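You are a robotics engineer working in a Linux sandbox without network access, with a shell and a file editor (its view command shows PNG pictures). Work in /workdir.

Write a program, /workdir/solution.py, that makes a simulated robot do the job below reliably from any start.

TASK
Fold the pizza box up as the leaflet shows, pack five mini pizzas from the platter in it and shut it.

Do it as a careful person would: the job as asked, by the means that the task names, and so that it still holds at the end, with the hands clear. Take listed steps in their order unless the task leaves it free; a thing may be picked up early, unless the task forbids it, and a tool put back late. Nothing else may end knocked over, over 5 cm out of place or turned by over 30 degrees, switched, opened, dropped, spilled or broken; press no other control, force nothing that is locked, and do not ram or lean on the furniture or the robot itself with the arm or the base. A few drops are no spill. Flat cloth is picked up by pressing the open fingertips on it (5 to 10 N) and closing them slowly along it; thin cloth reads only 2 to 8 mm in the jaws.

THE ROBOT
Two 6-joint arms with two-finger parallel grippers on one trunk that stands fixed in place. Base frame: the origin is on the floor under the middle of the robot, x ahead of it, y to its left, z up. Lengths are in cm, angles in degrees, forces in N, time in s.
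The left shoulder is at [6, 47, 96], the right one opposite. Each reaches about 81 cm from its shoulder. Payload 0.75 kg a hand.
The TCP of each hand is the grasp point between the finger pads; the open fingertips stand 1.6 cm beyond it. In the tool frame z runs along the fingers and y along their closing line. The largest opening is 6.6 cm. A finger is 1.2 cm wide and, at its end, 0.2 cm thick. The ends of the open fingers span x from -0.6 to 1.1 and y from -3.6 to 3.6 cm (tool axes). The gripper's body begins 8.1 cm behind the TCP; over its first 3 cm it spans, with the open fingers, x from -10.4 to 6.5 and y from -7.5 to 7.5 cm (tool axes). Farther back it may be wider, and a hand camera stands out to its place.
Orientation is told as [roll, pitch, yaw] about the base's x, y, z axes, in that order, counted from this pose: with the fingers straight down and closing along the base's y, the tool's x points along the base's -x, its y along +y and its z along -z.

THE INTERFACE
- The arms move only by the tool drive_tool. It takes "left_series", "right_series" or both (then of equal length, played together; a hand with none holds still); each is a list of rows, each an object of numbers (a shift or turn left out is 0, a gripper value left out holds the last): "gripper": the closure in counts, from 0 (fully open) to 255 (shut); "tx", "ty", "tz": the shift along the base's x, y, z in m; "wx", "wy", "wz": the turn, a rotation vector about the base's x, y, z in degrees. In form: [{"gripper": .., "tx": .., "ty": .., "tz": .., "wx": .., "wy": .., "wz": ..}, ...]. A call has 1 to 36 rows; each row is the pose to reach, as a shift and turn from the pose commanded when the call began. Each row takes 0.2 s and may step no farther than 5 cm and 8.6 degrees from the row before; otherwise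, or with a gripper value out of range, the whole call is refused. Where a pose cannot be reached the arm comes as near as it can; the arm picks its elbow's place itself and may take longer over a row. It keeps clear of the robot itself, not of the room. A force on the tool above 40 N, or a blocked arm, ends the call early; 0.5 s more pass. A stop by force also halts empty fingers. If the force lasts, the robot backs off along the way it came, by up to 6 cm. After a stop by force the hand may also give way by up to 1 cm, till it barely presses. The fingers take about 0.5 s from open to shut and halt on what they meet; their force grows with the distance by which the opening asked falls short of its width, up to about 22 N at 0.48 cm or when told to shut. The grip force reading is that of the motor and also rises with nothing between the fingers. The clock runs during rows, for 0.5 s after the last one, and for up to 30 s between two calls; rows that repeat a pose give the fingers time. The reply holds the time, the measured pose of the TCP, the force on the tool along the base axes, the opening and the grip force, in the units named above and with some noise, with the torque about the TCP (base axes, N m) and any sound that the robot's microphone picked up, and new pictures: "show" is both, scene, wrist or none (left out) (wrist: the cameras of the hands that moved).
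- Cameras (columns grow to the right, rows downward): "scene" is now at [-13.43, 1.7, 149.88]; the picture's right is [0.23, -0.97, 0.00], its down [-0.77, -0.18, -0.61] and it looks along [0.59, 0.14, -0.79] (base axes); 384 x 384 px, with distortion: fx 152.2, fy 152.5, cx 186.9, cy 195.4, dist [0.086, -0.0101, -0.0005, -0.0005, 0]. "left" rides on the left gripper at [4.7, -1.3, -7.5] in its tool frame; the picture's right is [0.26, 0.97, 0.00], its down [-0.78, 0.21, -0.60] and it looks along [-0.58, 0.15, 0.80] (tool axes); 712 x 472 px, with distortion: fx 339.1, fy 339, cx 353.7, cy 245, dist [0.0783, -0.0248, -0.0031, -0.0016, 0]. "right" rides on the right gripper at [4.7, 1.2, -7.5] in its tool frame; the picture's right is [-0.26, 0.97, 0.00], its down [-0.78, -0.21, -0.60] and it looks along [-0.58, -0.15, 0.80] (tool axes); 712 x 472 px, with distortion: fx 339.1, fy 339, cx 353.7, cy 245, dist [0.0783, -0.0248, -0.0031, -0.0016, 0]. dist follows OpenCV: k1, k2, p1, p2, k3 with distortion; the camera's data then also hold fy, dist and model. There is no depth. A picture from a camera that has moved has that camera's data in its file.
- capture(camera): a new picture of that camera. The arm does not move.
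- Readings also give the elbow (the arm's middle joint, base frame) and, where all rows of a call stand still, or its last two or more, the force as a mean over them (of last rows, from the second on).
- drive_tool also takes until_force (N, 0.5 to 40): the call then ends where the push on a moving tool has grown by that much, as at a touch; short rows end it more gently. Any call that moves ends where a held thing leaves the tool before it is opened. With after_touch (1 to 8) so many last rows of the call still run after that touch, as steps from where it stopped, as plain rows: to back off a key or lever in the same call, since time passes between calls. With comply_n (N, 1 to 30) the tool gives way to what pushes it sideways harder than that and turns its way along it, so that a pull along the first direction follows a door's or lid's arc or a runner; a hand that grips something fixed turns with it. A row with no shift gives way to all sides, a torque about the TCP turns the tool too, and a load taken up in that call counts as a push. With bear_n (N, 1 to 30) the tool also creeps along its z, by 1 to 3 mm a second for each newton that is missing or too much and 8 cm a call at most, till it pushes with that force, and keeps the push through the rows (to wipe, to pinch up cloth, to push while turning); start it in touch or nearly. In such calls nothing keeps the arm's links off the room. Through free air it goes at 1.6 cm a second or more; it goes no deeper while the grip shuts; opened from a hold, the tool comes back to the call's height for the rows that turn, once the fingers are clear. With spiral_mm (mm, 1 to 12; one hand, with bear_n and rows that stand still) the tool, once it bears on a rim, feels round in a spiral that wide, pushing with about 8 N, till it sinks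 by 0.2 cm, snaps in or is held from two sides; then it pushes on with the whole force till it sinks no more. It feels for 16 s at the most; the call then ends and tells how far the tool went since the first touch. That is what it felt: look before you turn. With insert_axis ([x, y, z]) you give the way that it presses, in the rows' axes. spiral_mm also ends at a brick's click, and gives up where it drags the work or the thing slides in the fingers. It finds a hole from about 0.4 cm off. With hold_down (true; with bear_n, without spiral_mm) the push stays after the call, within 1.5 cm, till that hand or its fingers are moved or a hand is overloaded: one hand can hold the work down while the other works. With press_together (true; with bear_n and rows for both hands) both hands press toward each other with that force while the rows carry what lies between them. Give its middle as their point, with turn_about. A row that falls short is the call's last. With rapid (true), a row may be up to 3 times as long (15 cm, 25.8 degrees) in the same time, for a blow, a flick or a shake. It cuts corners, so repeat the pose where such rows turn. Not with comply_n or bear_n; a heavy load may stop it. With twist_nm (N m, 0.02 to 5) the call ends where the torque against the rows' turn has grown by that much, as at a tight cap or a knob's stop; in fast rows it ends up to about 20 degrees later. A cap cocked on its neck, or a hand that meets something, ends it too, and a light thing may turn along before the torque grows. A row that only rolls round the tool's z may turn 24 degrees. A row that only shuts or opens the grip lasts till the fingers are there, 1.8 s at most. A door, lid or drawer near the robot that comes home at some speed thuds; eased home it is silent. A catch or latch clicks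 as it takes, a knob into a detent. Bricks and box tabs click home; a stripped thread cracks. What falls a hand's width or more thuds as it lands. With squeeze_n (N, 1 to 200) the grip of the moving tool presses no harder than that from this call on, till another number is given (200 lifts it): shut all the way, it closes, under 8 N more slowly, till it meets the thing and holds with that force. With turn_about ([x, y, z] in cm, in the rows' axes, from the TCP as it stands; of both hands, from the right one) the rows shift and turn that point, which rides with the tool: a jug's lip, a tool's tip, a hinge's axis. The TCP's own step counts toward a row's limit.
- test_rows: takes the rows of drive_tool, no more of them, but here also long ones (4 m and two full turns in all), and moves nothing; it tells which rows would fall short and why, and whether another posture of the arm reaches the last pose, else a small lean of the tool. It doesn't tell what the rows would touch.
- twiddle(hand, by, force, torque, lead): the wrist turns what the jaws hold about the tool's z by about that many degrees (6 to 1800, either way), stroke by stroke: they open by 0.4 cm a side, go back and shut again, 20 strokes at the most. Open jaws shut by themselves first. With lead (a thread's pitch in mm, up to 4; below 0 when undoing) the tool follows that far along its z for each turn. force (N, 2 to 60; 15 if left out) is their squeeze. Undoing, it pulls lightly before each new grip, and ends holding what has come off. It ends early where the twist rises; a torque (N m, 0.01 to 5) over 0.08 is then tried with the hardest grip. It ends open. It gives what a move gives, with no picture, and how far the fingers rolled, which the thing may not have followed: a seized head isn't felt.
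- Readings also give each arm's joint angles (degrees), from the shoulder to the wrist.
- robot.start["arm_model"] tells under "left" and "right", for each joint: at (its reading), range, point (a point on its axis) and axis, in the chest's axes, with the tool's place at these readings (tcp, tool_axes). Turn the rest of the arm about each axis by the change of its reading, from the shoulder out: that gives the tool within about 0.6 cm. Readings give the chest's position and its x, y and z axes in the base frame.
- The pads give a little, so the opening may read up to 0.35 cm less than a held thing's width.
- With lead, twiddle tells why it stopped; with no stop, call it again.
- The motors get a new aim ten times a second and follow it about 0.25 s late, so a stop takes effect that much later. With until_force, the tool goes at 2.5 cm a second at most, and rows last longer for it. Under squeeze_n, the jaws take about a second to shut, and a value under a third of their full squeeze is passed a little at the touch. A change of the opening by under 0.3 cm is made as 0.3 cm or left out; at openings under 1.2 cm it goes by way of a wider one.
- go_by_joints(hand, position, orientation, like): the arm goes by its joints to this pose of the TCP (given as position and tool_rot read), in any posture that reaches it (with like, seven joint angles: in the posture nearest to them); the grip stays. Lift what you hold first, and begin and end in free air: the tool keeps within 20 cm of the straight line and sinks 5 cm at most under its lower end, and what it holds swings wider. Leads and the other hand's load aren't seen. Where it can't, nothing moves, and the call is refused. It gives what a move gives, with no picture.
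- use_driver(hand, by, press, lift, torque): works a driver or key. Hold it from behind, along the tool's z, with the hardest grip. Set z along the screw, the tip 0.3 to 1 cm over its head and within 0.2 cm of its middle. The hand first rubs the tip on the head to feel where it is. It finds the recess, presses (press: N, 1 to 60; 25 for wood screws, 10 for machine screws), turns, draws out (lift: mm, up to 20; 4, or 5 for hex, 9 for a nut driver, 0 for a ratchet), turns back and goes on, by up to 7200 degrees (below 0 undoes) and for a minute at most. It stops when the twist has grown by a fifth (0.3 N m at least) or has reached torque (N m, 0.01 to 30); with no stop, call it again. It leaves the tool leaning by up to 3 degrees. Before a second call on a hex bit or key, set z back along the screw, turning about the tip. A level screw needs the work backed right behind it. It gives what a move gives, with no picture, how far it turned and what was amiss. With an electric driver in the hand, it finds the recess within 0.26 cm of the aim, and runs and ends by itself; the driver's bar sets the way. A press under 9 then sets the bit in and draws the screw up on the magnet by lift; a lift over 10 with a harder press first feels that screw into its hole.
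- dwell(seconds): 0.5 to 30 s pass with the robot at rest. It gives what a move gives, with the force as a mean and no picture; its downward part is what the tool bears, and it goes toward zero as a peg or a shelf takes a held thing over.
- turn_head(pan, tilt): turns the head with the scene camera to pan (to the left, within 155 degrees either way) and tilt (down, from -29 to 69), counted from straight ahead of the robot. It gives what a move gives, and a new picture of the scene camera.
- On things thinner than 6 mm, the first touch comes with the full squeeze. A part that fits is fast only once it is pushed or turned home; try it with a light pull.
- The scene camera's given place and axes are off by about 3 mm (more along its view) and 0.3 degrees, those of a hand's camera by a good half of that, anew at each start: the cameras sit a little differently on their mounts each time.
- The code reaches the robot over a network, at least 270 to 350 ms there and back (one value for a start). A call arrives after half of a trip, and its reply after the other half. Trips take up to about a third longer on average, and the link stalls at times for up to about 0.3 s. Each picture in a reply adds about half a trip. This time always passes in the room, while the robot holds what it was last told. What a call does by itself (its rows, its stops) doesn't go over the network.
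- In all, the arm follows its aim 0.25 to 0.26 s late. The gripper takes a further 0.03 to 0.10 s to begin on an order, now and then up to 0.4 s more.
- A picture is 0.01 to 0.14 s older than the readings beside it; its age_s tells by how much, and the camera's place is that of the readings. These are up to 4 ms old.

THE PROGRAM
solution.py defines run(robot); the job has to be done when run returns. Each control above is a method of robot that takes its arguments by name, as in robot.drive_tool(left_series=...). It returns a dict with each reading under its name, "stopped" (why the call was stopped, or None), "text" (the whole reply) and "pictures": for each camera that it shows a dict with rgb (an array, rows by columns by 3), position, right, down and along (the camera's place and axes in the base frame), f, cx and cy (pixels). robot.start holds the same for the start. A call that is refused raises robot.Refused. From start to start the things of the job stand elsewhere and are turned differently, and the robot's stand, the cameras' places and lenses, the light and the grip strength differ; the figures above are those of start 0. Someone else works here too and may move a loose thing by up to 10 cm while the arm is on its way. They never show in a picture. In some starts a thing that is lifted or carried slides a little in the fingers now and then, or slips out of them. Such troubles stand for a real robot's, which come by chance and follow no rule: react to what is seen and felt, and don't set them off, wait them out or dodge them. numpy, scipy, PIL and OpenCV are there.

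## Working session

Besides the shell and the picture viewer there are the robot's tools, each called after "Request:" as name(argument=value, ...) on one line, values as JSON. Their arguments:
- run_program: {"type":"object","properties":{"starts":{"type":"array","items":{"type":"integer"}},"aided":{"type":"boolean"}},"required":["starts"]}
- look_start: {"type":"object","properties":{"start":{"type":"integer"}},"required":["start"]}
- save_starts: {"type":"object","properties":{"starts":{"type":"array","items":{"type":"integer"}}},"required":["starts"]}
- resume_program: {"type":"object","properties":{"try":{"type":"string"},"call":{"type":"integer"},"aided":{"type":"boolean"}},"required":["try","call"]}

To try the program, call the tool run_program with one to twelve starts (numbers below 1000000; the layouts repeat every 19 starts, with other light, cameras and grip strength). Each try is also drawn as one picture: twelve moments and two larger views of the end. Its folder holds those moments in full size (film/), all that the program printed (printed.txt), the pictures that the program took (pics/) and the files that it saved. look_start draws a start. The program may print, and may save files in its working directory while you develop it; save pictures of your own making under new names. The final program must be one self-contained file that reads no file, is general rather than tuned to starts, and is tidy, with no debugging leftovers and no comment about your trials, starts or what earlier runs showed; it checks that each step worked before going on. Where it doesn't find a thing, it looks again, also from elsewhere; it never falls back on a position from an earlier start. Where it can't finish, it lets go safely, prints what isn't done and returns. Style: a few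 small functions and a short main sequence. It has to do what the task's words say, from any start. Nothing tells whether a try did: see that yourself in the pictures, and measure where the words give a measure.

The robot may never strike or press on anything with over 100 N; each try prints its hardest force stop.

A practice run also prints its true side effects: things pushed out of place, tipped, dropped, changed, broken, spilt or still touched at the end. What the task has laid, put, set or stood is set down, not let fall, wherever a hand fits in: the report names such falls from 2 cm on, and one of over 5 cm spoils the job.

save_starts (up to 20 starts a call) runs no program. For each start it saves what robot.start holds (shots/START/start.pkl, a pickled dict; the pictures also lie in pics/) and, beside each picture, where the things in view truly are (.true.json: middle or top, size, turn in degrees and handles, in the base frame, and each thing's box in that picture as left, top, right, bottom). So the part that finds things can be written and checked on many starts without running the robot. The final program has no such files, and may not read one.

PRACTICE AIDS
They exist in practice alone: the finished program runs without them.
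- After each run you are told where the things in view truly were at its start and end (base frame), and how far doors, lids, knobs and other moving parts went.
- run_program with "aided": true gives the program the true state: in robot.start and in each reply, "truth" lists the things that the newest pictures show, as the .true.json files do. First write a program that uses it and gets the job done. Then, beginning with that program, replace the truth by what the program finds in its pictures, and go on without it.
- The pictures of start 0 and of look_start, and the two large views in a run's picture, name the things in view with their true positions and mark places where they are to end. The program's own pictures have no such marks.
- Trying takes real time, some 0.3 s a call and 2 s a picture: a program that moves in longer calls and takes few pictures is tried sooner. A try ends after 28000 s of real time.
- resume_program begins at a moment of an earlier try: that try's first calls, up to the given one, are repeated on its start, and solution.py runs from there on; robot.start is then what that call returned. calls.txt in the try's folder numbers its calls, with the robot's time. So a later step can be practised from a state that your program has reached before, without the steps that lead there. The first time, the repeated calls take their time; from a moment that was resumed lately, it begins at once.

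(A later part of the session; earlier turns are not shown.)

```bash
cd /workdir; for s in 0 57; do echo == $s; sed -n '/== pack/,$p' runs/074_start$s/dev.txt | cut -c1-150 | head -24; done; echo == 19; sed -n '/== roll_front/,$p' runs/074_start19/dev.txt | cut -c1-190 | head -40; echo == 38;  sed -n '/== roll_front/,$p' runs/074_start38/dev.txt | cut -c1-150 | head -50
```

```text
== 0
== pack at #494
#502 1548s slide (39.1 4.4 -4) err -0.06 -0.21 -0.3 [97 0.29][206 0.69] | front 84/89 top 82/87 wing- 95/90
  #510 stopped in row 2 (right hand): the force on the tool changed by as much as was asked; the commanded pose now lies on the row's line, as far alo
Trying again to pack all the pizzas: stopped in row 2 (right hand): the force on the tool changed by as much as was asked; the commanded pose now lies
#517 1548s search (40.0 5.5 -4) err 0.80 0.90 -0.3  | top 82/87 wing- 95/90
#519 1581s recover (39.3 4.7 -4) err 0.13 0.11 0.0 [108 0.79] | top 82/87 wing- 95/90
#522 1589s pizzas_in_box (39.1 4.5 -4) err -0.05 -0.11 -0.1 [119 0.81] | top 82/87 wing- 95/90
#538 1623s pizzas_in_box (39.1 4.5 -4) err -0.06 -0.07 -0.1 [116 0.75] | top 82/87 wing- 95/90
  #548 stopped in row 5 (right hand): the force on the tool changed by as much as was asked; the commanded pose now lies on the row's line, as far alo
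Trying again to pack all the pizzas: stopped in row 5 (right hand): the force on the tool changed by as much as was asked; the commanded pose now lies
#555 1623s search (40.0 5.0 -4) err 0.80 0.40 -0.1  | top 82/87 wing- 95/90
#557 1660s recover (39.3 4.7 -4) err 0.11 0.08 0.1 [103 0.78] | top 82/87 wing- 95/90
#560 1669s pizzas_in_box (39.2 4.6 -4) err -0.00 -0.05 -0.2 [124 0.82] | top 82/87 wing- 95/90
  #570 stopped in row 7 (right hand): the force on the tool changed by as much as was asked; the commanded pose now lies on the row's line, as far alo
Trying again to pack all the pizzas: stopped in row 7 (right hand): the force on the tool changed by as much as was asked; the commanded pose now lies
#577 1669s search (40.0 5.0 -4) err 0.80 0.40 -0.2  | top 82/87 wing- 95/90
#579 1706s recover (39.3 4.7 -4) err 0.12 0.06 0.1 [108 0.80] | top 82/87 wing- 95/90
#582 1714s pizzas_in_box (39.2 4.6 -4) err 0.00 -0.01 -0.2 [122 0.77] | front 85/89 top 81/87 wing- 95/90
  #592 stopped in row 2 (right hand): the force on the tool changed by as much as was asked; the commanded pose now lies on the row's line, as far alo
Trying again to pack all the pizzas: stopped in row 2 (right hand): the force on the tool changed by as much as was asked; the commanded pose now lies
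#599 1714s search (40.0 5.0 -4) err 0.80 0.40 -0.2  | top 81/87 wing- 95/90
#601 1750s recover (39.3 4.7 -4) err 0.15 0.06 0.0 [107 0.76] | top 81/87 wing- 95/90
#604 1758s pizzas_in_box (39.2 4.6 -4) err -0.03 0.00 -0.2 [120 0.75] | front 85/89 top 81/87 wing- 95/90
  #614 stopped in row 7 (right hand): the force on the tool changed by as much as was asked; the commanded pose now lies on the row's line, as far alo
== 57
== pack at #445
  #453 stopped in row 3 (right hand): the force on the tool changed by as much as was asked; the commanded pose now lies on the row's line, as far alo
Trying again to pack all the pizzas: stopped in row 3 (right hand): the force on the tool changed by as much as was asked; the commanded pose now lies
#460 1350s search (40.5 4.0 -1) err -0.20 0.00 0.1  | top 84/90 back 18/20 be- 86/90 wing- 94/90
#462 1393s recover (40.9 4.1 -1) err 0.15 0.15 0.2 [114 0.72] | top 84/90 wing- 95/90
#465 1401s pizzas_in_box (40.6 4.0 -1) err -0.05 0.00 -0.0 [130 0.82] | top 84/90 wing- 95/90
  #474 stopped in row 7 (right hand): the force on the tool changed by as much as was asked; the commanded pose now lies on the row's line, as far alo
Trying again to pack all the pizzas: stopped in row 7 (right hand): the force on the tool changed by as much as was asked; the commanded pose now lies
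#481 1401s search (40.5 4.0 -1) err -0.20 0.00 -0.0  | top 84/90 be- 86/90 wing- 95/90
#483 1434s recover (40.9 4.2 -1) err 0.19 0.22 0.2 [128 0.82] | top 84/90 wing- 95/90
#486 1442s pizzas_in_box (40.6 4.1 -1) err -0.06 0.07 -0.1 [129 0.82] | top 84/90 wing- 95/90
  #495 stopped in row 6 (right hand): the force on the tool changed by as much as was asked; the commanded pose now lies on the row's line, as far alo
Trying again to pack all the pizzas: stopped in row 6 (right hand): the force on the tool changed by as much as was asked; the commanded pose now lies
#502 1442s search (40.5 4.0 -1) err -0.20 0.00 -0.1  | top 84/90 wing- 95/90
#504 1476s recover (40.8 4.2 -1) err 0.14 0.18 0.2 [127 0.75] | top 83/90
#507 1484s pizzas_in_box (40.7 4.1 -1) err -0.01 0.06 -0.1 [130 0.81] | top 83/90
  #516 stopped in row 7 (right hand): the force on the tool changed by as much as was asked; the commanded pose now lies on the row's line, as far alo
Trying again to pack all the pizzas: stopped in row 7 (right hand): the force on the tool changed by as much as was asked; the commanded pose now lies
#523 1484s search (40.5 4.0 -1) err -0.20 0.00 -0.1  | top 83/90
#525 1518s recover (40.9 4.2 -1) err 0.18 0.21 0.2 [122 0.79] | top 83/90 wing- 94/90
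#528 1526s pizzas_in_box (40.7 4.1 -1) err -0.04 0.09 -0.1 [127 0.79] | top 83/90 wing- 94/90
  #537 stopped in row 5 (right hand): the force on the tool changed by as much as was asked; the commanded pose now lies on the row's line, as far alo
Trying again to pack all the pizzas: stopped in row 5 (right hand): the force on the tool changed by as much as was asked; the commanded pose now lies
#544 1526s search (40.5 4.0 -1) err -0.20 0.00 -0.1  | top 83/90 wing- 94/90
== 19
== roll_front at #293
#302 888s slide (41.0 4.4 8) err 0.12 -0.05 -0.3 [72 0.63] | 
  #312 stopped in row 5 (right hand): the held thing left the tool; the commanded pose is now the measured one
  #318  left hand out of reach, approached as far as the arm can: row 10 (row 10: the arm would meet the other arm; short by 1.7
Trying again to roll the front wall: it found no way there; nothing moved
  #319  left hand out of reach, approached as far as the arm can: row 1 (row 1: the arm would meet the other arm; short by 1.3 c
#325 888s search (42.0 2.5 8) err 0.50 -0.50 -0.3  | top 4/47 inner 8/60 fe- 72/81
#329 966s recover (41.6 2.8 7) err 0.09 -0.16 -0.6 [82 0.21][154 0.61] | front 46/? top 56/? inner 52/60 side- 78/78 fe- 77/81 side+ 76/76 fe+ 83/?
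#334 981s roll_front (41.5 3.0 7) err -0.01 -0.04 -0.7 [185 0.32][216 0.37] | front 49/49 top 59/47 inner 46/60 side- 77/78 fe- 74/81 side+ 76/76 fe+ 74/83
  #347  left hand out of reach, approached as far as the arm can: row 10 (row 10: the arm would meet the other arm; short by 1.0
Trying again to roll the front wall: it found no way there; nothing moved
  #348  left hand out of reach, approached as far as the arm can: row 1 (row 1: the arm would meet the other arm; short by 1.4 c
#354 981s search (41.5 3.0 7) err 0.20 -0.20 0.3  | front 49/? top 59/46 inner 46/? side- 77/? fe- 74/81 side+ 76/? fe+ 74/?
#358 1058s recover (41.4 3.1 7) err 0.08 -0.09 0.0 [85 0.22][131 0.54] | front 46/? top 56/? inner 36/61 side- 79/78 fe- 82/81 side+ 77/77 fe+ 88/?
#363 1072s roll_front (41.3 3.2 7) err -0.02 -0.01 0.1 [184 0.32][222 0.50] | front 49/49 top 59/46 inner 48/61 side- 78/78 fe- 74/81 side+ 77/77 fe+ 74/83
  #376  left hand out of reach, approached as far as the arm can: row 10 (row 10: the arm would meet the other arm; short by 1.0
Trying again to roll the front wall: it found no way there; nothing moved
  #377  left hand out of reach, approached as far as the arm can: row 1 (row 1: the arm would meet the other arm; short by 1.4 c
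#383 1072s search (41.5 2.5 7) err 0.10 -0.40 0.1  | front 49/? top 59/46 inner 48/61 side- 78/? fe- 74/81 side+ 77/? fe+ 74/?
#387 1149s recover (41.4 2.8 7) err 0.04 -0.07 -0.5 [86 0.21][154 0.61] | front 47/? top 57/? inner 51/61 side- 79/78 fe- 76/81 side+ 77/77 fe+ 88/?
#392 1163s roll_front (41.3 2.9 7) err -0.07 -0.04 -0.4 [193 0.32][223 0.67] | front 48/49 top 58/46 inner 50/61 side- 79/78 fe- 74/81 side+ 77/77 fe+ 74/83
  #401 stopped in row 7 (right hand): the held thing left the tool; the commanded pose is now the measured one
  #408  left hand out of reach, approached as far as the arm can: row 10 (row 10: the arm would meet the other arm; short by 1.0
Trying again to roll the front wall: it found no way there; nothing moved
Stopped: could not roll the front wall. Not done: roll front, raise lid, pack, shut, tidy up.
  #409  left hand out of reach, approached as far as the arm can: row 1 (row 1: the arm would meet the other arm; short by 1.6 c
END [41.2  2.7  7. ] fe- 81 inner 61 fe+ 83 side- 78 top 46 front 49 side+ 77 be- 92 be+ 90
== 38
== roll_front at #279
#288 857s slide (40.9 3.7 6) err 0.02 -0.08 -0.6 [73 0.65] | front 52/48
  #301  left hand out of reach, approached as far as the arm can: row 10 (row 10: the arm would meet the other arm; short by 1.1
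Trying again to roll the front wall: it found no way there; nothing moved
  #302  left hand out of reach, approached as far as the arm can: row 1 (row 1: the arm would meet the other arm; short by 1.5 c
#308 857s search (41.0 3.5 6) err -0.30 0.00 -0.6  | top 3/46 fe- 75/83
#312 932s recover (41.2 3.4 6) err -0.05 -0.08 -0.9 [34 0.03][141 0.51] | front 46/? top 56/? inner 38/61 side- 77/76 fe- 82/83 side+ 78/78 fe+ 84/?
#317 947s roll_front (41.1 3.6 6) err -0.16 0.11 -0.8 [204 0.18][237 0.51] | front 46/49 top 61/46 inner 41/61 side- 77/76 fe- 74/83 side+ 77/78 fe+ 7
  #326 stopped in row 7 (right hand): the held thing left the tool; the commanded pose is now the measured one
  #333  left hand out of reach, approached as far as the arm can: row 10 (row 10: the arm would meet the other arm; short by 0.7
Trying again to roll the front wall: it found no way there; nothing moved
  #334  left hand out of reach, approached as far as the arm can: row 1 (row 1: the arm would meet the other arm; short by 1.6 c
#340 947s search (41.0 3.0 6) err -0.40 -0.20 0.2  | front 46/? top 61/46 inner 41/? side- 77/? fe- 74/84 side+ 77/? fe+ 74/?
#344 1028s recover (41.3 3.2 6) err -0.07 -0.02 0.1 [38 0.03][165 0.59] | front 44/? top 58/? inner 51/62 side- 78/77 fe- 77/84 side+ 78/78 fe+ 75/?
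#349 1043s roll_front (41.2 3.3 6) err -0.16 0.14 0.2 [197 0.14][228 0.55] | front 47/49 top 52/46 inner 42/62 side- 77/77 fe- 74/84 side+ 78/78 fe+ 7
  #362  left hand out of reach, approached as far as the arm can: row 10 (row 10: the arm would meet the other arm; short by 0.3
Trying again to roll the front wall: it found no way there; nothing moved
  #363  left hand out of reach, approached as far as the arm can: row 1 (row 1: the arm would meet the other arm; short by 1.6 c
#369 1043s search (40.0 2.0 3) err -0.20 -0.10 -0.8  | front 47/? top 52/46 inner 42/62 side- 77/? fe- 74/84 side+ 78/? fe+ 74/?
#373 1121s recover (40.1 2.1 4) err -0.09 -0.02 -0.3 [87 0.19][171 0.69] | front 46/? top 56/? inner 51/62 side- 78/77 fe- 79/84 side+ 78/78 fe+ 72/?
#378 1137s roll_front (40.0 2.2 4) err -0.20 0.06 -0.4 [212 0.21][255 0.50] | front 50/49 top 57/46 inner 47/62 side- 77/77 fe- 74/84 side+ 78/78 fe+ 
  #387 stopped in row 7 (right hand): the held thing left the tool; the commanded pose is now the measured one
  #396  heard: click, click
#403 1224s roll_front (37.8 2.8 11) err -0.34 -0.01 -0.7 [173 0.63] | front 89/89 top 87/89 inner 92/90 side- 93/91 fe- 90/90 side+ 87/89 fe+ 90/90
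== raise_lid at #404
#410 1243s slide (42.0 4.1 14) err -0.17 0.02 -0.4 [74 0.69] | top 83/89
#421 1278s look_at_flap (42.0 3.8 14) err -0.06 -0.21 -0.1 [177 0.74] | wing+ -1/2
#431 1309s look_at_flap (41.5 3.5 15) err -0.09 -0.21 0.2 [154 0.68] | wing+ 16/14
#440 1339s look_at_flap (41.3 3.3 16) err -0.06 -0.18 0.2 [161 0.74] | wing+ 35/36
#449 1372s look_at_flap (41.2 3.1 17) err -0.03 -0.25 -0.2 [150 0.67] | wing+ 83/82
#458 1404s look_at_flap (41.5 3.2 15) err -0.08 -0.20 0.2 [178 0.70] | wing+ 97/97
#468 1435s look_at_flap (41.5 2.9 15) err -0.05 -0.13 -0.1 [132 0.74] | top 83/89 flap 14/16
#477 1462s look_at_flap (41.6 2.6 15) err -0.07 -0.21 -0.1 [124 0.76] | top 83/89 flap 33/34
#486 1492s look_at_flap (42.0 1.0 15) err -0.08 -0.20 -0.3 [94 0.64] | top 83/89 flap 58/58
#492 1508s slide (41.5 4.5 14) err -0.41 0.04 -0.5 [68 0.74] | top 83/89
  #495  left hand out of reach, approached as far as the arm can: row 8 (row 8: the arm would meet the robot's body; short by 1.
  #496  left hand out of reach, approached as far as the arm can: row 1 (row 1: the arm would meet the robot's body; short by 0.
#504 1538s look_at_flap (41.9 4.5 15) err 0.03 0.02 0.3 [236 0.69] | top 82/89 wing- -4/1
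  #506  left hand out of reach, approached as far as the arm can: row 8 (row 8: the arm would meet the robot's body; short by 0.
  #507  left hand out of reach, approached as far as the arm can: row 1 (row 1: the arm would meet the robot's body; short by 0.
#515 1564s look_at_flap (41.9 4.5 15) err 0.05 0.04 0.4 [236 0.65] | top 82/89 wing- -4/1
  #517  left hand out of reach, approached as far as the arm can: row 8 (row 8: the arm would meet the robot's body; short by 1.
  #518  left hand out of reach, approached as far as the arm can: row 1 (row 1: the arm would meet the robot's body; short by 0.
#526 1591s look_at_flap (42.0 4.6 15) err 0.07 0.06 0.4 [243 0.70] | top 82/89 wing- -4/1
  #528  left hand out of reach, approached as far as the arm can: row 8 (row 8: the arm would meet the robot's body; short by 0.
  #529  left hand out of reach, approached as far as the arm can: row 1 (row 1: the arm would meet the robot's body; short by 0.
#537 1617s look_at_flap (41.9 4.6 15) err 0.04 0.06 0.4 [251 0.79] | top 81/89 wing- -4/1
  #539  left hand out of reach, approached as far as the arm can: row 8 (row 8: the arm would meet the robot's body; short by 1.
  #540  left hand out of reach, approached as far as the arm can: row 1 (row 1: the arm would meet the robot's body; short by 0.
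#548 1645s look_at_flap (41.9 4.6 15) err 0.03 0.06 0.4 [240 0.69] | top 81/89 wing- -4/1
```

```bash
cd /workdir; for s in 0 57 76 38; do echo == $s; sed -n '1,/== pack/p' runs/074_start$s/dev.txt | grep -E "Trying|stopped|==|out of reach" | cut -c1-130 | uniq -c | head -20; done; sed -n '/^def moving_pizza/,/^def /p' src/c_moves.py; sed -n '/^def rolling/,/^def raising_lid/p' src/c_moves.py
```

```text
== 0
      1 == lay_out at #0
      1 == raise_sides at #96
      1   #196 stopped in row 14 (left hand): the force on the tool passed its limit at 47 N (the readings are from after the stop); the c
      1 Trying again to fold the side+: stopped in row 14 (left hand): the force on the tool passed its limit at 47 N (the readings are fr
      1 == tuck_ears at #221
      1   #226 stopped in row 21 (left hand): the held thing left the tool; the commanded pose is now the measured one
      1 == raise_front at #262
      1 == roll_front at #270
      1   #292  left hand out of reach, approached as far as the arm can: row 11 (row 11: the arm would meet the other arm; short by 1.4
      1 Trying again to roll the front wall: it found no way there; nothing moved
      1   #293  left hand out of reach, approached as far as the arm can: row 1 (row 1: the arm would meet the other arm; short by 1.6 c
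      1   #321  left hand out of reach, approached as far as the arm can: row 10 (row 10: the arm would meet the other arm; short by 1.1
      1 Trying again to roll the front wall: it found no way there; nothing moved
      1   #322  left hand out of reach, approached as far as the arm can: row 1 (row 1: the arm would meet the other arm; short by 1.5 c
      1 == raise_lid at #360
      1 == pack at #494
== 57
      1 == lay_out at #0
      1 == raise_sides at #89
      1 == tuck_ears at #211
      1 == raise_front at #250
      1 == roll_front at #258
      1 == raise_lid at #290
      1   #414 stopped in row 25 (left hand): the force on the tool passed its limit at 47 N (the readings are from after the stop); the c
      1 Trying again to fold the wing-: stopped in row 25 (left hand): the force on the tool passed its limit at 47 N (the readings are fr
      1 == pack at #445
== 76
      1 == lay_out at #0
      1 == raise_sides at #91
      1 == tuck_ears at #203
      1 == raise_front at #242
      1 == roll_front at #250
      1   #272  left hand out of reach, approached as far as the arm can: row 11 (row 11: the arm would meet the other arm; short by 0.9
      1 Trying again to roll the front wall: it found no way there; nothing moved
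      1   #273  left hand out of reach, approached as far as the arm can: row 1 (row 1: the arm would meet the other arm; short by 1.6 c
      1   #297 stopped in row 7 (right hand): the held thing left the tool; the commanded pose is now the measured one
      1   #304  left hand out of reach, approached as far as the arm can: row 10 (row 10: the arm would meet the other arm; short by 0.7
      1 Trying again to roll the front wall: it found no way there; nothing moved
      1   #305  left hand out of reach, approached as far as the arm can: row 1 (row 1: the arm would meet the other arm; short by 1.6 c
      1   #337 stopped in row 7 (right hand): the held thing left the tool; the commanded pose is now the measured one
      1 == raise_lid at #354
      1 == pack at #471
== 38
      1 == lay_out at #0
      1 == raise_sides at #90
      1 == tuck_ears at #232
      1 == raise_front at #271
      1 == roll_front at #279
      1   #301  left hand out of reach, approached as far as the arm can: row 10 (row 10: the arm would meet the other arm; short by 1.1
      1 Trying again to roll the front wall: it found no way there; nothing moved
      1   #302  left hand out of reach, approached as far as the arm can: row 1 (row 1: the arm would meet the other arm; short by 1.5 c
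      1   #326 stopped in row 7 (right hand): the held thing left the tool; the commanded pose is now the measured one
      1   #333  left hand out of reach, approached as far as the arm can: row 10 (row 10: the arm would meet the other arm; short by 0.7
      1 Trying again to roll the front wall: it found no way there; nothing moved
      1   #334  left hand out of reach, approached as far as the arm can: row 1 (row 1: the arm would meet the other arm; short by 1.6 c
      1   #362  left hand out of reach, approached as far as the arm can: row 10 (row 10: the arm would meet the other arm; short by 0.3
      1 Trying again to roll the front wall: it found no way there; nothing moved
      1   #363  left hand out of reach, approached as far as the arm can: row 1 (row 1: the arm would meet the other arm; short by 1.6 c
      1   #387 stopped in row 7 (right hand): the held thing left the tool; the commanded pose is now the measured one
      1 == raise_lid at #404
      1   #495  left hand out of reach, approached as far as the arm can: row 8 (row 8: the arm would meet the robot's body; short by 1.
      1   #496  left hand out of reach, approached as far as the arm can: row 1 (row 1: the arm would meet the robot's body; short by 0.
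      1   #506  left hand out of reach, approached as far as the arm can: row 8 (row 8: the arm would meet the robot's body; short by 0.
def moving_pizza(source, grip, target, release):
    """Near a pizza with two halts for a picture and take it by its rim; carry it low to the box, just over the wall, and set it down."""
    def at(middle, axes, gap, height=None):
        return pose(middle if height is None else flat(middle) + UP * height, axes, [0.3, 0, 1.35], gap)

    low, high = PLATTER_HEIGHT + PIZZA_HEIGHT + 0.9, WALL + 2
    before_wall = min((p for p in np.linspace(source, target, 40) if np.abs(p[:2]).max() > 15), key=np.linalg.norm, default=source)
    return [stage(at(source, grip, OPEN, high), show='wrist'),
            stage(at(source, grip, OPEN, low), show='wrist'),
            stage(at(source, grip, OPEN), step=0.25, until_force=4.5),
            stage(*[at(source, grip, 0)] * 6, squeeze_n=4.5),
            stage(at(source, grip, 0, low + 0.4), at(before_wall, grip, 0, low + 0.4), *[at(before_wall, grip, 0, high)] * 2,
                  at(target, release, 0, high), step=2),
            stage(at(target, release, 0, target[2] + 1), *[at(target, release, 0)] * 2, step=1.5),
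            stage(*[at(target, release, 6)] * 3, at(target, release, 6, high + 2), step=1.5, squeeze_n=200)]


def rolling(wall, roll, lean):
    """Stand the front wall up and fold its inner part level over the ears; then crease the narrow top hard, and go on down.

    A wall that was rolled before and has sprung back is stood up with the outer finger.
    """
    def over(wall, roll, slant, lever=3.56, force=5.0, off=None, shift=NO_PUSH):
        off, top = np.interp(roll, [0, 100], [0.3, 0]) if off is None else off, min(max(roll / 2, roll - 12), 96)
        point = folded('inner', [ROLL_AT, -15.64 - lever, -SKIN - off], front=wall, top=top, inner=roll - top)
        axes, outer = jaws(FORWARD, ACROSS, -slant, lean)
        clear = np.interp(roll, [82, 84], [0.25, 0]) - (point - flap('front')[0]) @ wall_axes(FORWARD, wall)[1]
        gap = np.clip(clear / cos_sin(wall + slant)[1], np.interp(wall, [50, 80], [0, 4.4]) if roll < 83 else 0, OPEN)
        return pose(point + shift, axes, pad(gap, -outer, lean), gap, -wall_axes(FORWARD, wall + roll)[1] * force)

    def standing(a, shift=NO_PUSH):
        if roll < 50:
            return over(a, roll, 27, np.interp(wall - a, [0, 20], [3.56, 2.8]), 2, 0.4, shift)
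        axes, outer = jaws(FORWARD, ACROSS, -40, lean)
        return pose(folded('front', [ROLL_AT, -13.7, -SKIN], front=a) + shift, axes, pad(OPEN, outer, lean), OPEN)

    inward = [over(90, 84, 27, lever) for lever in steps(3.56, 1.6, 0.35)]
    outward = [over(90, *way) for way in np.linspace((108, 25, 1.6, 9), (130, 15, 3.5, 5), 7)]
    return [stage(*[standing(wall - 20, FORWARD * 3.5 + UP * lift) for lift in (5, 0)], *map(standing, np.linspace(wall - 20, 88, 4))),
            stage(*[over(88, a, 27) for a in (25, 40, 55, 70) if a > roll], over(88, 82, 27), step=0.6),
            stage(*inward, *[over(90, a, 26, 1.6, 10) for a in (*steps(84, 108, 4), 108, 108)], *outward, step=0.6)]


def seating(lean):
    """Pinch the front's two walls together, which drags the tabs over the base; then ease the grip and draw the walls down.

    Too hard a grip binds the inner wall on the ears and too light a one leaves the tabs beside their slots, so there are several tries.
    """
    def astride(height, slant=0, span=1, gap=0, press=0):
        axes, outer = jaws(FORWARD, ACROSS, -slant, lean)
        point = [ROLL_AT, -10.2 + (5 - height) * np.tan(np.radians(min(slant, 0))), height]
        return pose(point, axes, pad(span, outer, lean), gap, -UP * press)

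    stages = []
    for height, grip in ((2.6, 12), (2.3, 9), (3.0, 15), (2.3, 7)):
        pinch = (1.7, 5, 3, 3), (1.6, -12, 3.2, 3.2), (1.6, -12, 3, 0), (1.9, -6, 2.2, 0), (height,)
        push = np.linspace((height, 0), (height, 18), 12), np.linspace((height, 18), (height - 0.4, 18), 20)
        stages += [stage(*[astride(*p) for p in pinch for _ in range(4)], step=0.4, turn=3, squeeze_n=200),
                   stage(*[astride(height)] * 3, squeeze_n=grip),
                   stage(*[astride(h, press=force) for h, force in np.vstack(push)])]
    return stages + [stage(astride(2.2), *[astride(2.2, 0, 1.6, 3)] * 3, astride(8, 0, 1.6, 3), squeeze_n=200)]


def raising_lid(angle, lean, top=85):
```

```bash
cd /workdir; ls; wc -l src/*.py; ls runs | tail -8
```

```text
dev
pics
runs
shots
solution.py
src
start0
tmp
  301 src/a_arm.py
  385 src/b_see.py
  352 src/c_moves.py
  439 src/d_bench.py
  296 src/e_job.py
 1773 total
073_start57
073_start76
074_start0
074_start19
074_start38
074_start57
074_start7
074_start76
```

```bash
cd /workdir; cat src/d_bench.py
```

```text
# ---------------------------------------------------------------- the robot at the table

HEAD_AIMS = (5, 55), (-20, 58), (30, 58)
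MIDDLE = np.array([0, 8.0, 0])
NEAREST_X, FARTHEST_X = 27.0, 64.5
DRAG_FORCE = 11
SHOVES = ('wing+', (13.15, 28), -12), ('front', (-9.25, -18.3), 24), ('flap', (8.4, 35.6), -7)


class Bench:
    """Does movements, and keeps its idea of the box up to date."""

    def __init__(self, robot):
        self.robot, self.rig = robot, Rig(robot)
        self.left, self.right = self.rig.arms
        self.box, self.home, self.guesses = Box([40, 10, TABLE], 0), None, [{}]
        self.platter = self.platter_home = None
        self.todo, self.firmness, self.drag_force = {arm: [] for arm in self.rig.arms}, 1.0, DRAG_FORCE

    def other(self, arm):
        return self.left if arm is self.right else self.right

    def azimuth(self, arm, point):
        """The direction from a shoulder to a point, both in the box's axes."""
        return heading(point - self.box.local(arm.shoulder))

    def upright(self, arm, point):
        """Tool axes for pressing on a point, the best first. Near the shoulder the fingers lean back, as they would wedge otherwise."""
        near = np.linalg.norm(flat(point - self.box.local(arm.shoulder))) < 42
        return (pointing(self.azimuth(arm, point), tilt) for tilt in ((-15, -5, 5) if near else (8, 14, 21, 28, 35)))

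    def plan(self, arm, stages):
        p, axes, gap, _ = self.box.hand(stages[0][0][0])
        plans, row = [], (arm.solve(p, axes), gap, NO_PUSH)
        for poses, step, turn, options in stages:
            poses = [(p, axes, gap, push * self.firmness) for p, axes, gap, push in map(self.box.hand, poses)]
            plans.append((arm.line(row, poses, step, turn), options))
            row = plans[-1][0][-1]
        return plans

    def begin(self, arm, movements):
        """Fly to the start of the first of these movements that the arm can follow to its end, clear of the other arm."""
        self.finish(arm)
        for stages in movements:
            try:
                plans = self.plan(arm, stages)
            except OutOfReach:
                continue
            first = plans[0][0]
            if arm.clearance(first, self.other(arm)) > 1.3:
                self.rig.fly(arm, *first[0][:2])
                self.todo[arm] = plans
                return
        raise OutOfReach("out of the %s hand's reach" % arm.name)

    def go_on(self, arm, count=1):
        """Play the next stages of the arm's movement."""
        for _ in range(count):
            plan, options = self.todo[arm].pop(0)
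            reply = self.rig.play(arm, plan, **options)
        return reply

    def repeat(self, arm, done, tries=4):
        """Play the next stage again and again; gives whether it had its effect."""
        plan, options = self.todo[arm].pop(0)
        return any(self.rig.play(arm, plan, **options) and done() for _ in range(tries))

    def go_until(self, arm, done):
        """Play no more stages than it takes, and then the last one."""
        for _ in self.todo[arm][:-1]:
            if not done():
                self.go_on(arm)
        del self.todo[arm][:-1]
        self.finish(arm)

    def finish(self, arm):
        return self.go_on(arm, len(self.todo[arm])) if self.todo[arm] else None

    def do(self, arm, movements):
        self.begin(arm, movements)
        return self.finish(arm)

    def hold(self, arm, v, force, tilt):
        """Hold the base down with one hand, until that hand is given something else to do."""
        point = np.array([0, v, CARD])
        if not self.todo[arm]:
            self.begin(arm, (pressing(point, pointing(self.azimuth(arm, point) + 10 * arm.sign, tilt + more), force) for more in (0, 5, 10, 15)))
            self.go_on(arm)

    def park(self, *arms):
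        for arm in arms:
            self.finish(arm)
            q = arm.solve(np.array([30, -32 * arm.sign, 102]), DOWN)
            if np.abs(q - arm.goal).max() > 0.1 or arm.adrift:
                self.rig.fly(arm, q, OPEN)

    def let_go(self):
        """Give up the present movements: loosen both grips and lift the hands straight up."""
        for arm in self.rig.arms:
            self.todo[arm], (p, axes) = [], arm.pose(arm.goal)
            gap = min(arm.width + 1.3 * (arm.width > 0.1), OPEN)
            lifts = [0.3] * 4 + list(steps(0.3, max(TABLE + 15 - p[2], 1), 3))
            for count in range(len(lifts), 0, -1):
                try:
                    plan = arm.line((arm.goal, gap, NO_PUSH), [(p + UP * h, axes, gap, NO_PUSH) for h in lifts[:count]], 1.5)
                    self.rig.play(arm, plan, squeeze_n=200)
                    break
                except Trouble:
                    continue

    def photograph(self, arm, poses):
        """A picture of the hand camera from the first of these poses that the arm reaches."""
        return self.do(arm, ([stage(p, show='wrist')] for p in poses))['pictures'][arm.name]

    def view(self, arm, target, distance, tilt, azimuth):
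        """A view of a point of the box, just ahead of the fingertips."""
        picture = self.photograph(arm, (pose(target, pointing(azimuth, tilt + more), [-2, 0, distance], OPEN) for more in (0, 7, -7, 14, -14, 21)))
        return View(picture, *arm.camera(picture, arm.q))

    def overview(self, attempt=0):
        """A view of the whole table from the head."""
        pan, tilt = HEAD_AIMS[attempt % len(HEAD_AIMS)]
        picture = self.robot.turn_head(pan=pan, tilt=tilt)['pictures']['scene']
        return View(picture, *camera_of(picture))

    def expect(self, *guesses):
        """Note how creases may be after the next movement: each guess gives for some a likely, lowest and highest angle."""
        self.guesses = guesses

    def guessed(self, guess):
        return self.box.but(angles={name: likely for name, (likely, _, _) in guess.items()})

    def look(self, arm, target, distance=18, tilt=20, facing=None):
        """Measure the box's place with a hand camera. Creases that may have moved get a further view, from aside or facing this way."""
        target = np.array(target, float)
        azimuth = self.azimuth(arm, target)
        further = (distance + 4, tilt - 12, azimuth + 40 * arm.sign) if facing is None else (16, 5, facing)
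        views = [self.view(arm, target, *further)] if any(self.guesses) else []
        for farther, aside in ((0, 0), (7, -20), (7, 20)):
            views.append(self.view(arm, target, distance + farther, tilt, azimuth + aside * arm.sign))
            fits = [track(views, self.guessed(guess), {name: angles[1:] for name, angles in guess.items()}) for guess in self.guesses]
            fit = max(fits, key=Fit.evidence)
            if fit.good:
                self.box, self.guesses = fit.box, [{}]
                return views[-1]
        raise Trouble('the box is not where it was')

    def search(self, turn, within):
        """Find the box roughly with the head camera, turned and shifted by no more than this."""
        self.park(*self.rig.arms)
        for attempt in range(len(HEAD_AIMS)):
            view = self.overview(attempt)
            shapes = [self.guessed(guess).but(turn=a) for guess in self.guesses for a in np.arange(-turn, turn, 3)]
            box = find_shape(card_map(view), view.eye, shapes, within, 0.4)
            if box:
                self.box = Box(box.place, box.yaw, self.box.angles)
                return view
        raise Trouble('the box is nowhere to be seen')

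    def find_platter(self):
        """Find the platter with the head camera; gives the places where the table is free for it."""
        self.park(*self.rig.arms)
        for attempt in range(len(HEAD_AIMS)):
            view = self.overview(attempt)
            seen = card_map(view) * ~covers(self.box, view.eye, CELLS, 1)
            self.platter = find_shape(seen, view.eye, [Platter([50, -12, TABLE + 0.5], a) for a in range(0, 180, 3)], 32, 1.0)
            if self.platter:
                return GRID[(seen < 0) | covers(self.platter, view.eye, CELLS, 2.5)]
        raise Trouble('the platter is nowhere to be seen')

    def off_home(self):
        """The shift, in the box's axes, and the turn that would bring the box to its place."""
        return flat(self.box.local(self.home.world(MIDDLE)) - MIDDLE), wrapped(self.home.yaw - self.box.yaw)

    def at_home(self, distance, angle):
        shift, turn = self.off_home()
        return np.linalg.norm(shift) <= distance and abs(turn) <= angle

    def slide(self, shift):
        """Shift the box with a hand that presses on its base or, if that lies too near the robot, on its lid.

        If the box stays behind, the next slide presses harder.
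        """
        arm = self.left if self.box.angles['back'] < 8 else self.right
        spots = [flat((0, v)) for v in ((1, 8, 12, 17, 22) if arm is self.left else (-2,))]
        spot = max(spots, key=lambda spot: min(self.box.world(spot)[0], self.box.world(spot + shift)[0], NEAREST_X))
        self.park(self.other(arm))
        self.do(arm, (dragging(spot, spot + shift + unit(shift), axes, self.drag_force) for axes in self.upright(arm, spot + shift / 3)))
        self.box, self.drag_force = self.box.but(self.box.axes @ shift), min(self.drag_force + 5, 21)
        self.look(arm, spot, 22)
        self.drag_force = DRAG_FORCE

    def push(self, arm, face, shift):
        """Push a thing straight on with the open fingertips, at a point of its face; both are given in the base frame.

        The farther the hand reaches, the more its fingers lean. The push may end a little short where the reach does.
        """
        def movement(short, more):
            path = np.linspace(face - unit(shift) * 2, face + shift - unit(shift) * short, 8)
            tilts = np.interp(np.linalg.norm((path - arm.shoulder)[:, :2], axis=1) + more, (55, 64, 72), (10, 24, 44))
            return shoving(self.box.local(path), [pointing(heading(shift) - self.box.yaw, tilt) for tilt in tilts], OPEN, 0)

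        self.do(arm, (movement(short, more) for short in (0, 0.7, 1.4, 2.1) for more in (0, 4, 8)))

    def shoves(self, turn):
        """The ways to turn the box by drawing an edge toward a shoulder: the arm, the fingertips' path and the box afterwards."""
        for name, (u, v), pivot_v in SHOVES:
            edge, pivot, out = flat((u * np.sign(turn), v)), flat((0, pivot_v)), ACROSS * np.sign(u * turn)
            path = [edge + out * 1.8] + [pivot + rz(np.radians(a)) @ (edge - pivot) for a in np.linspace(0, turn, 5)]
            for arm in sorted(self.rig.arms, key=lambda arm: np.linalg.norm(self.box.local(arm.shoulder) - edge)):
                if arm.error.any() and self.box.angles[name] <= 10 and unit(flat(self.box.local(arm.shoulder) - edge)) @ out < 0.15:
                    yield arm, np.array(path), self.box.but(self.box.axes @ (pivot - rz(np.radians(turn)) @ pivot), turn)

    def swing(self, arm, path, after):
        self.park(self.other(arm))
        self.do(arm, (shoving(path, [pointing(self.azimuth(arm, path[1]), tilt)] * len(path)) for tilt in (5, 15, 25, 35)))
        self.box = after
        self.look(arm, MIDDLE, 22)

    def nudge_home(self, angle):
        shift, turn = self.off_home()
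        if abs(turn) > angle and np.linalg.norm(shift) <= 6:
            for arm, path, after in self.shoves(np.clip(turn, -16, 16)):
                if all(NEAREST_X <= x <= FARTHEST_X for x, _, _ in self.box.world(path)):
                    return self.swing(arm, path, after)
        self.slide(shift)

    def move_box(self, home, distance, angle):
        """Give the box a new place and bring it there."""
        self.home = home
        self.insist('slide the box into place', lambda: self.at_home(distance, angle), lambda _: self.nudge_home(angle), tries=16, at_home=False)

    def recover(self):
        """Take the hands away and find the box anew; creases that were in doubt stay so."""
        guesses = self.guesses
        self.let_go()
        self.search(45, 16)
        if self.box.angles['back'] < 8:
            self.look(self.left, MIDDLE / 2, 24)
        else:
            self.look(self.right, (0, -4, 2), 26, 35)
        self.park(*self.rig.arms)
        self.guesses = guesses

    def put_back(self, trouble):
        """Slide back a box that has strayed. One that is in its place, and yet beyond the right hand, is brought a little nearer."""
        beyond, turn = isinstance(trouble, OutOfReach), 5 if self.box.angles['front'] < 10 else 12
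        if not self.at_home(*(1.5, turn) if beyond else (3, 12)):
            self.move_box(self.home, 1.2, turn)
        elif beyond and 'right' in str(trouble):
            self.slide(unit(flat(self.box.local(self.right.shoulder))) * 1.5)
        else:
            return
        self.park(*self.rig.arms)

    def insist(self, aim, done, action, inspect=lambda: None, tries=4, at_home=True):
        """Act and inspect till it has had its effect.

        A box that has strayed is slid back first. After trouble it is sought anew, and after too much force the hands press less.
        """
        trouble, firmness = None, 1.0
        for attempt in range(tries):
            try:
                if trouble:
                    self.recover()
                    inspect()
                if done():
                    return
                if at_home:
                    self.put_back(trouble)
                trouble, self.firmness = None, firmness
                action(attempt)
                inspect()
            except Trouble as new_trouble:
                trouble, firmness = new_trouble, max(firmness - 0.1 * ('passed its limit' in str(new_trouble)), 0.8)
                print('Trying again to %s: %s' % (aim, trouble))
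            self.firmness = 1.0
        if trouble or not done():
            raise Trouble('could not ' + aim)


# ---------------------------------------------------------------- getting ready

SHOTS = (0, 14, 19, 15, 0), (6, 8, 14, 10, 60), (-6, 6, 14, 20, -50), (3, 2, 9, 35, 15), (2, 10, 12, 5, 110), (-3, 10, 16, 25, -20)
WORK_X, PACK_X, TIGHT_PLACE, TIGHT_TURN = 41.5, 40.5, (38.7, 10.0), 5
CLEAR_X, TRUNK, TURN_Y, TURN_STEP = 57.5, 10.0, 22.0, 16.0
SINK = 0.04


def handy_end(bench, arm):
    """The end of the blank, as the sign of v, that lies toward an arm; the other one if the blank is close to its shoulder."""
    shoulder = flat(bench.box.local(arm.shoulder))
    return np.sign(shoulder[1]) * np.sign(np.linalg.norm(shoulder) - 35)


def take_shots(bench, arm):
    """Pictures of the flat blank with the wrist in many postures."""
    shots, end = [], handy_end(bench, arm)
    for u, v, height, tilt, roll in SHOTS:
        point = np.array([u, v * end, height])
        axes = (pointing(bench.azimuth(arm, point), tilt + more, -roll * arm.sign) for more in (0, 10, 20, 30))
        try:
            picture = bench.photograph(arm, (pose(point, a, np.zeros(3), OPEN) for a in axes))
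        except OutOfReach:
            continue
        shots.append((arm, arm.q, picture))
        arm.learn_softness()
    bench.park(arm)
    return shots


def touch_blank(bench, arm):
    """The arm's readings with its fingertips on the flat blank. If they press too hard, the blank is higher than it looked."""
    for height in (0, 0.25, 0.5, 0.75):
        point = np.array([0, 13 * handy_end(bench, arm), height])
        bench.begin(arm, (pressing(point, axes, 8) for axes in bench.upright(arm, point)))
        try:
            bench.go_on(arm)
        except Trouble:
            bench.let_go()
            continue
        touch = arm, arm.q
        bench.park(arm)
        return touch
    raise Trouble('could not feel the blank')


def fit_arms(arms, sights, touches, box):
    """Set the arms' errors so that all sights and touches of the box agree; gives the box and each sight's misfit."""
    def placed(x):
        return Box(box.place + x[:3], box.yaw + x[3])

    def misfits(x):
        moved = placed(x)
        for arm, error in zip(arms, x[4:].reshape(len(arms), -1)):
            arm.error = error
        for arm, q, picture, fit in sights:
            axes, eye = arm.camera(picture, q)
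            turn = rotvec(box.axes @ moved.axes.T @ axes @ fit.views[0].axes.T)
            spread = fit.covariance[:6, :6] + np.diag([np.radians(0.08)] * 3 + [0.04] * 3) ** 2
            yield np.linalg.solve(np.linalg.cholesky(spread), np.r_[turn, box.world(moved.local(eye)) - fit.views[0].eye] - fit.nudges[0])
        for p, axes in (arm.pose(q) for arm, q in touches):
            yield [(moved.local(p + axes @ lowest(axes, 0))[2] - CARD + SINK) / 0.04]

    size = np.r_[2, 2, 0.4, 6, np.tile(ERROR_SIZE, len(arms))]
    best = least_squares(lambda x: np.concatenate([*misfits(x), x / size]), np.zeros(len(size)), loss='soft_l1', f_scale=2.5,
                         x_scale=size, max_nfev=25).x
    return placed(best), [np.sqrt(np.mean(np.square(miss))) for miss in misfits(best)]


def calibrate(bench, arms):
    """Learn how far the hands truly are from their readings, with the blank as a target."""
    for _ in range(3):
        shots = [shot for arm in arms for shot in take_shots(bench, arm)]
        for camera, reaches in (((4, 1.5), (50, 30, 16, 8, 5, 4)), ((2, 1), (24, 12, 6, 4))):
            sights = [(arm, q, picture, Fit([View(picture, *arm.camera(picture, q))], bench.box, camera, (0.001, 0.001), {}, reaches))
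                      for arm, q, picture in shots]
            sights, target = [sight for sight in sights if sight[3].count >= 30], bench.box
            bench.box, misfit = fit_arms(arms, sights, [], target)
        if all(sum(sight[0] is arm and miss < 2 for sight, miss in zip(sights, misfit)) >= 5 for arm in arms):
            bench.box, _ = fit_arms(arms, sights, [touch_blank(bench, arm) for arm in arms], target)
            return
        bench.search(45, 16)
    raise Trouble('could not get a steady sight of the blank')


def free_place(view, box):
    """A square pose of the blank, as near to the right hand as the platter allows; None if that is not near enough."""
    others = CELLS[(card_map(view) > 0) & ~covers(box, view.eye, CELLS, 2.5)]
    for y in range(6, 18):
        ahead = others - [WORK_X, y, 0]
        if np.sum((np.abs(ahead[:, 0]) < 12) & (ahead[:, 1] > -23.2) & (ahead[:, 1] < 0)) < 6:
            return Box([WORK_X, y, TABLE], 0)
    return None


def platter_aside(bench, goal):
    """Push the platter out of the blank's goal: square to one of its edges, and no farther than the table bears it."""
    def fits(platter):
        return not crowds(goal, platter) and free.query(platter.points(0.5)[:, :2])[0].max() < 1

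    def push(_):
        platter = bench.platter
        ways = [(edge, platter.axes @ unit(edge) * distance) for distance in np.arange(1, 26, 0.5)
                for edge in np.vstack([np.diag(Platter.half)[:2], -np.diag(Platter.half)[:2]])]
        edge, shift = next(((edge, shift) for edge, shift in ways if fits(platter.but(shift))), (None, None))
        if shift is None:
            raise Trouble('no room for the platter')
        bench.push(bench.left, flat(platter.world(-edge)) + UP * (bench.box.place[2] + 0.35), shift)

    free = KDTree(bench.find_platter())
    bench.platter_home = bench.platter
    bench.insist('push the platter aside', lambda: not crowds(goal.but((-1.5, 1.5)), bench.platter), push, bench.find_platter, at_home=False)


def make_room(bench):
    """With the left hand alone, clear a tight place and draw the blank into it. The blank is turned no more than it has to be."""
    goal = Box([*TIGHT_PLACE, TABLE], np.clip(bench.box.yaw, -TIGHT_TURN, TIGHT_TURN))
    calibrate(bench, [bench.left])
    platter_aside(bench, goal)
    bench.move_box(goal.but((-2, 7)), 8, 4)
    bench.move_box(goal, 3, 6)
    bench.park(bench.left)
    return goal


def turn_round(bench):
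    """Walk round a blank whose lid lies the wrong way, short of the leaflet and beside the robot's trunk."""
    def corners(box):
        return box.world(np.vstack(OUTLINES) @ np.eye(2, 3))

    def leeway(shove):
        """How far back and ahead the box might be slid before this shove."""
        return NEAREST_X - bench.box.world(shove[1])[:, 0].min(), CLEAR_X - max(corners(box)[:, 0].max() for box in (bench.box, shove[2]))

    def one_step(_):
        shove = max(bench.shoves(min(-bench.box.yaw % 360, TURN_STEP)), key=lambda shove: np.diff(leeway(shove)), default=None)
        if shove is None:
            raise Trouble('no edge to push on')
        back, ahead = leeway(shove)
        aside = max([TURN_Y - shove[2].world(MIDDLE)[1]] + [TRUNK - y for x, y, _ in corners(shove[2]) if x < TRUNK])
        if back < 1 and -1 < ahead < 6 and -10 < aside < 3:
            bench.swing(*shove)
        else:
            bench.slide(flat((max(ahead - 2, (back + ahead) / 2), aside)) @ bench.box.axes)

    bench.insist('turn the blank round', lambda: abs(bench.box.yaw) < 8, one_step, tries=48, at_home=False)


def lay_out(bench):
    """Find the blank and lay it where both hands can work on it."""
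    goal = free_place(bench.search(180, 60), bench.box) or make_room(bench)
    calibrate(bench, bench.rig.arms)
    if abs(bench.box.yaw) > 60:
        turn_round(bench)
    bench.move_box(goal, 1, 3)
    bench.park(*bench.rig.arms)
```

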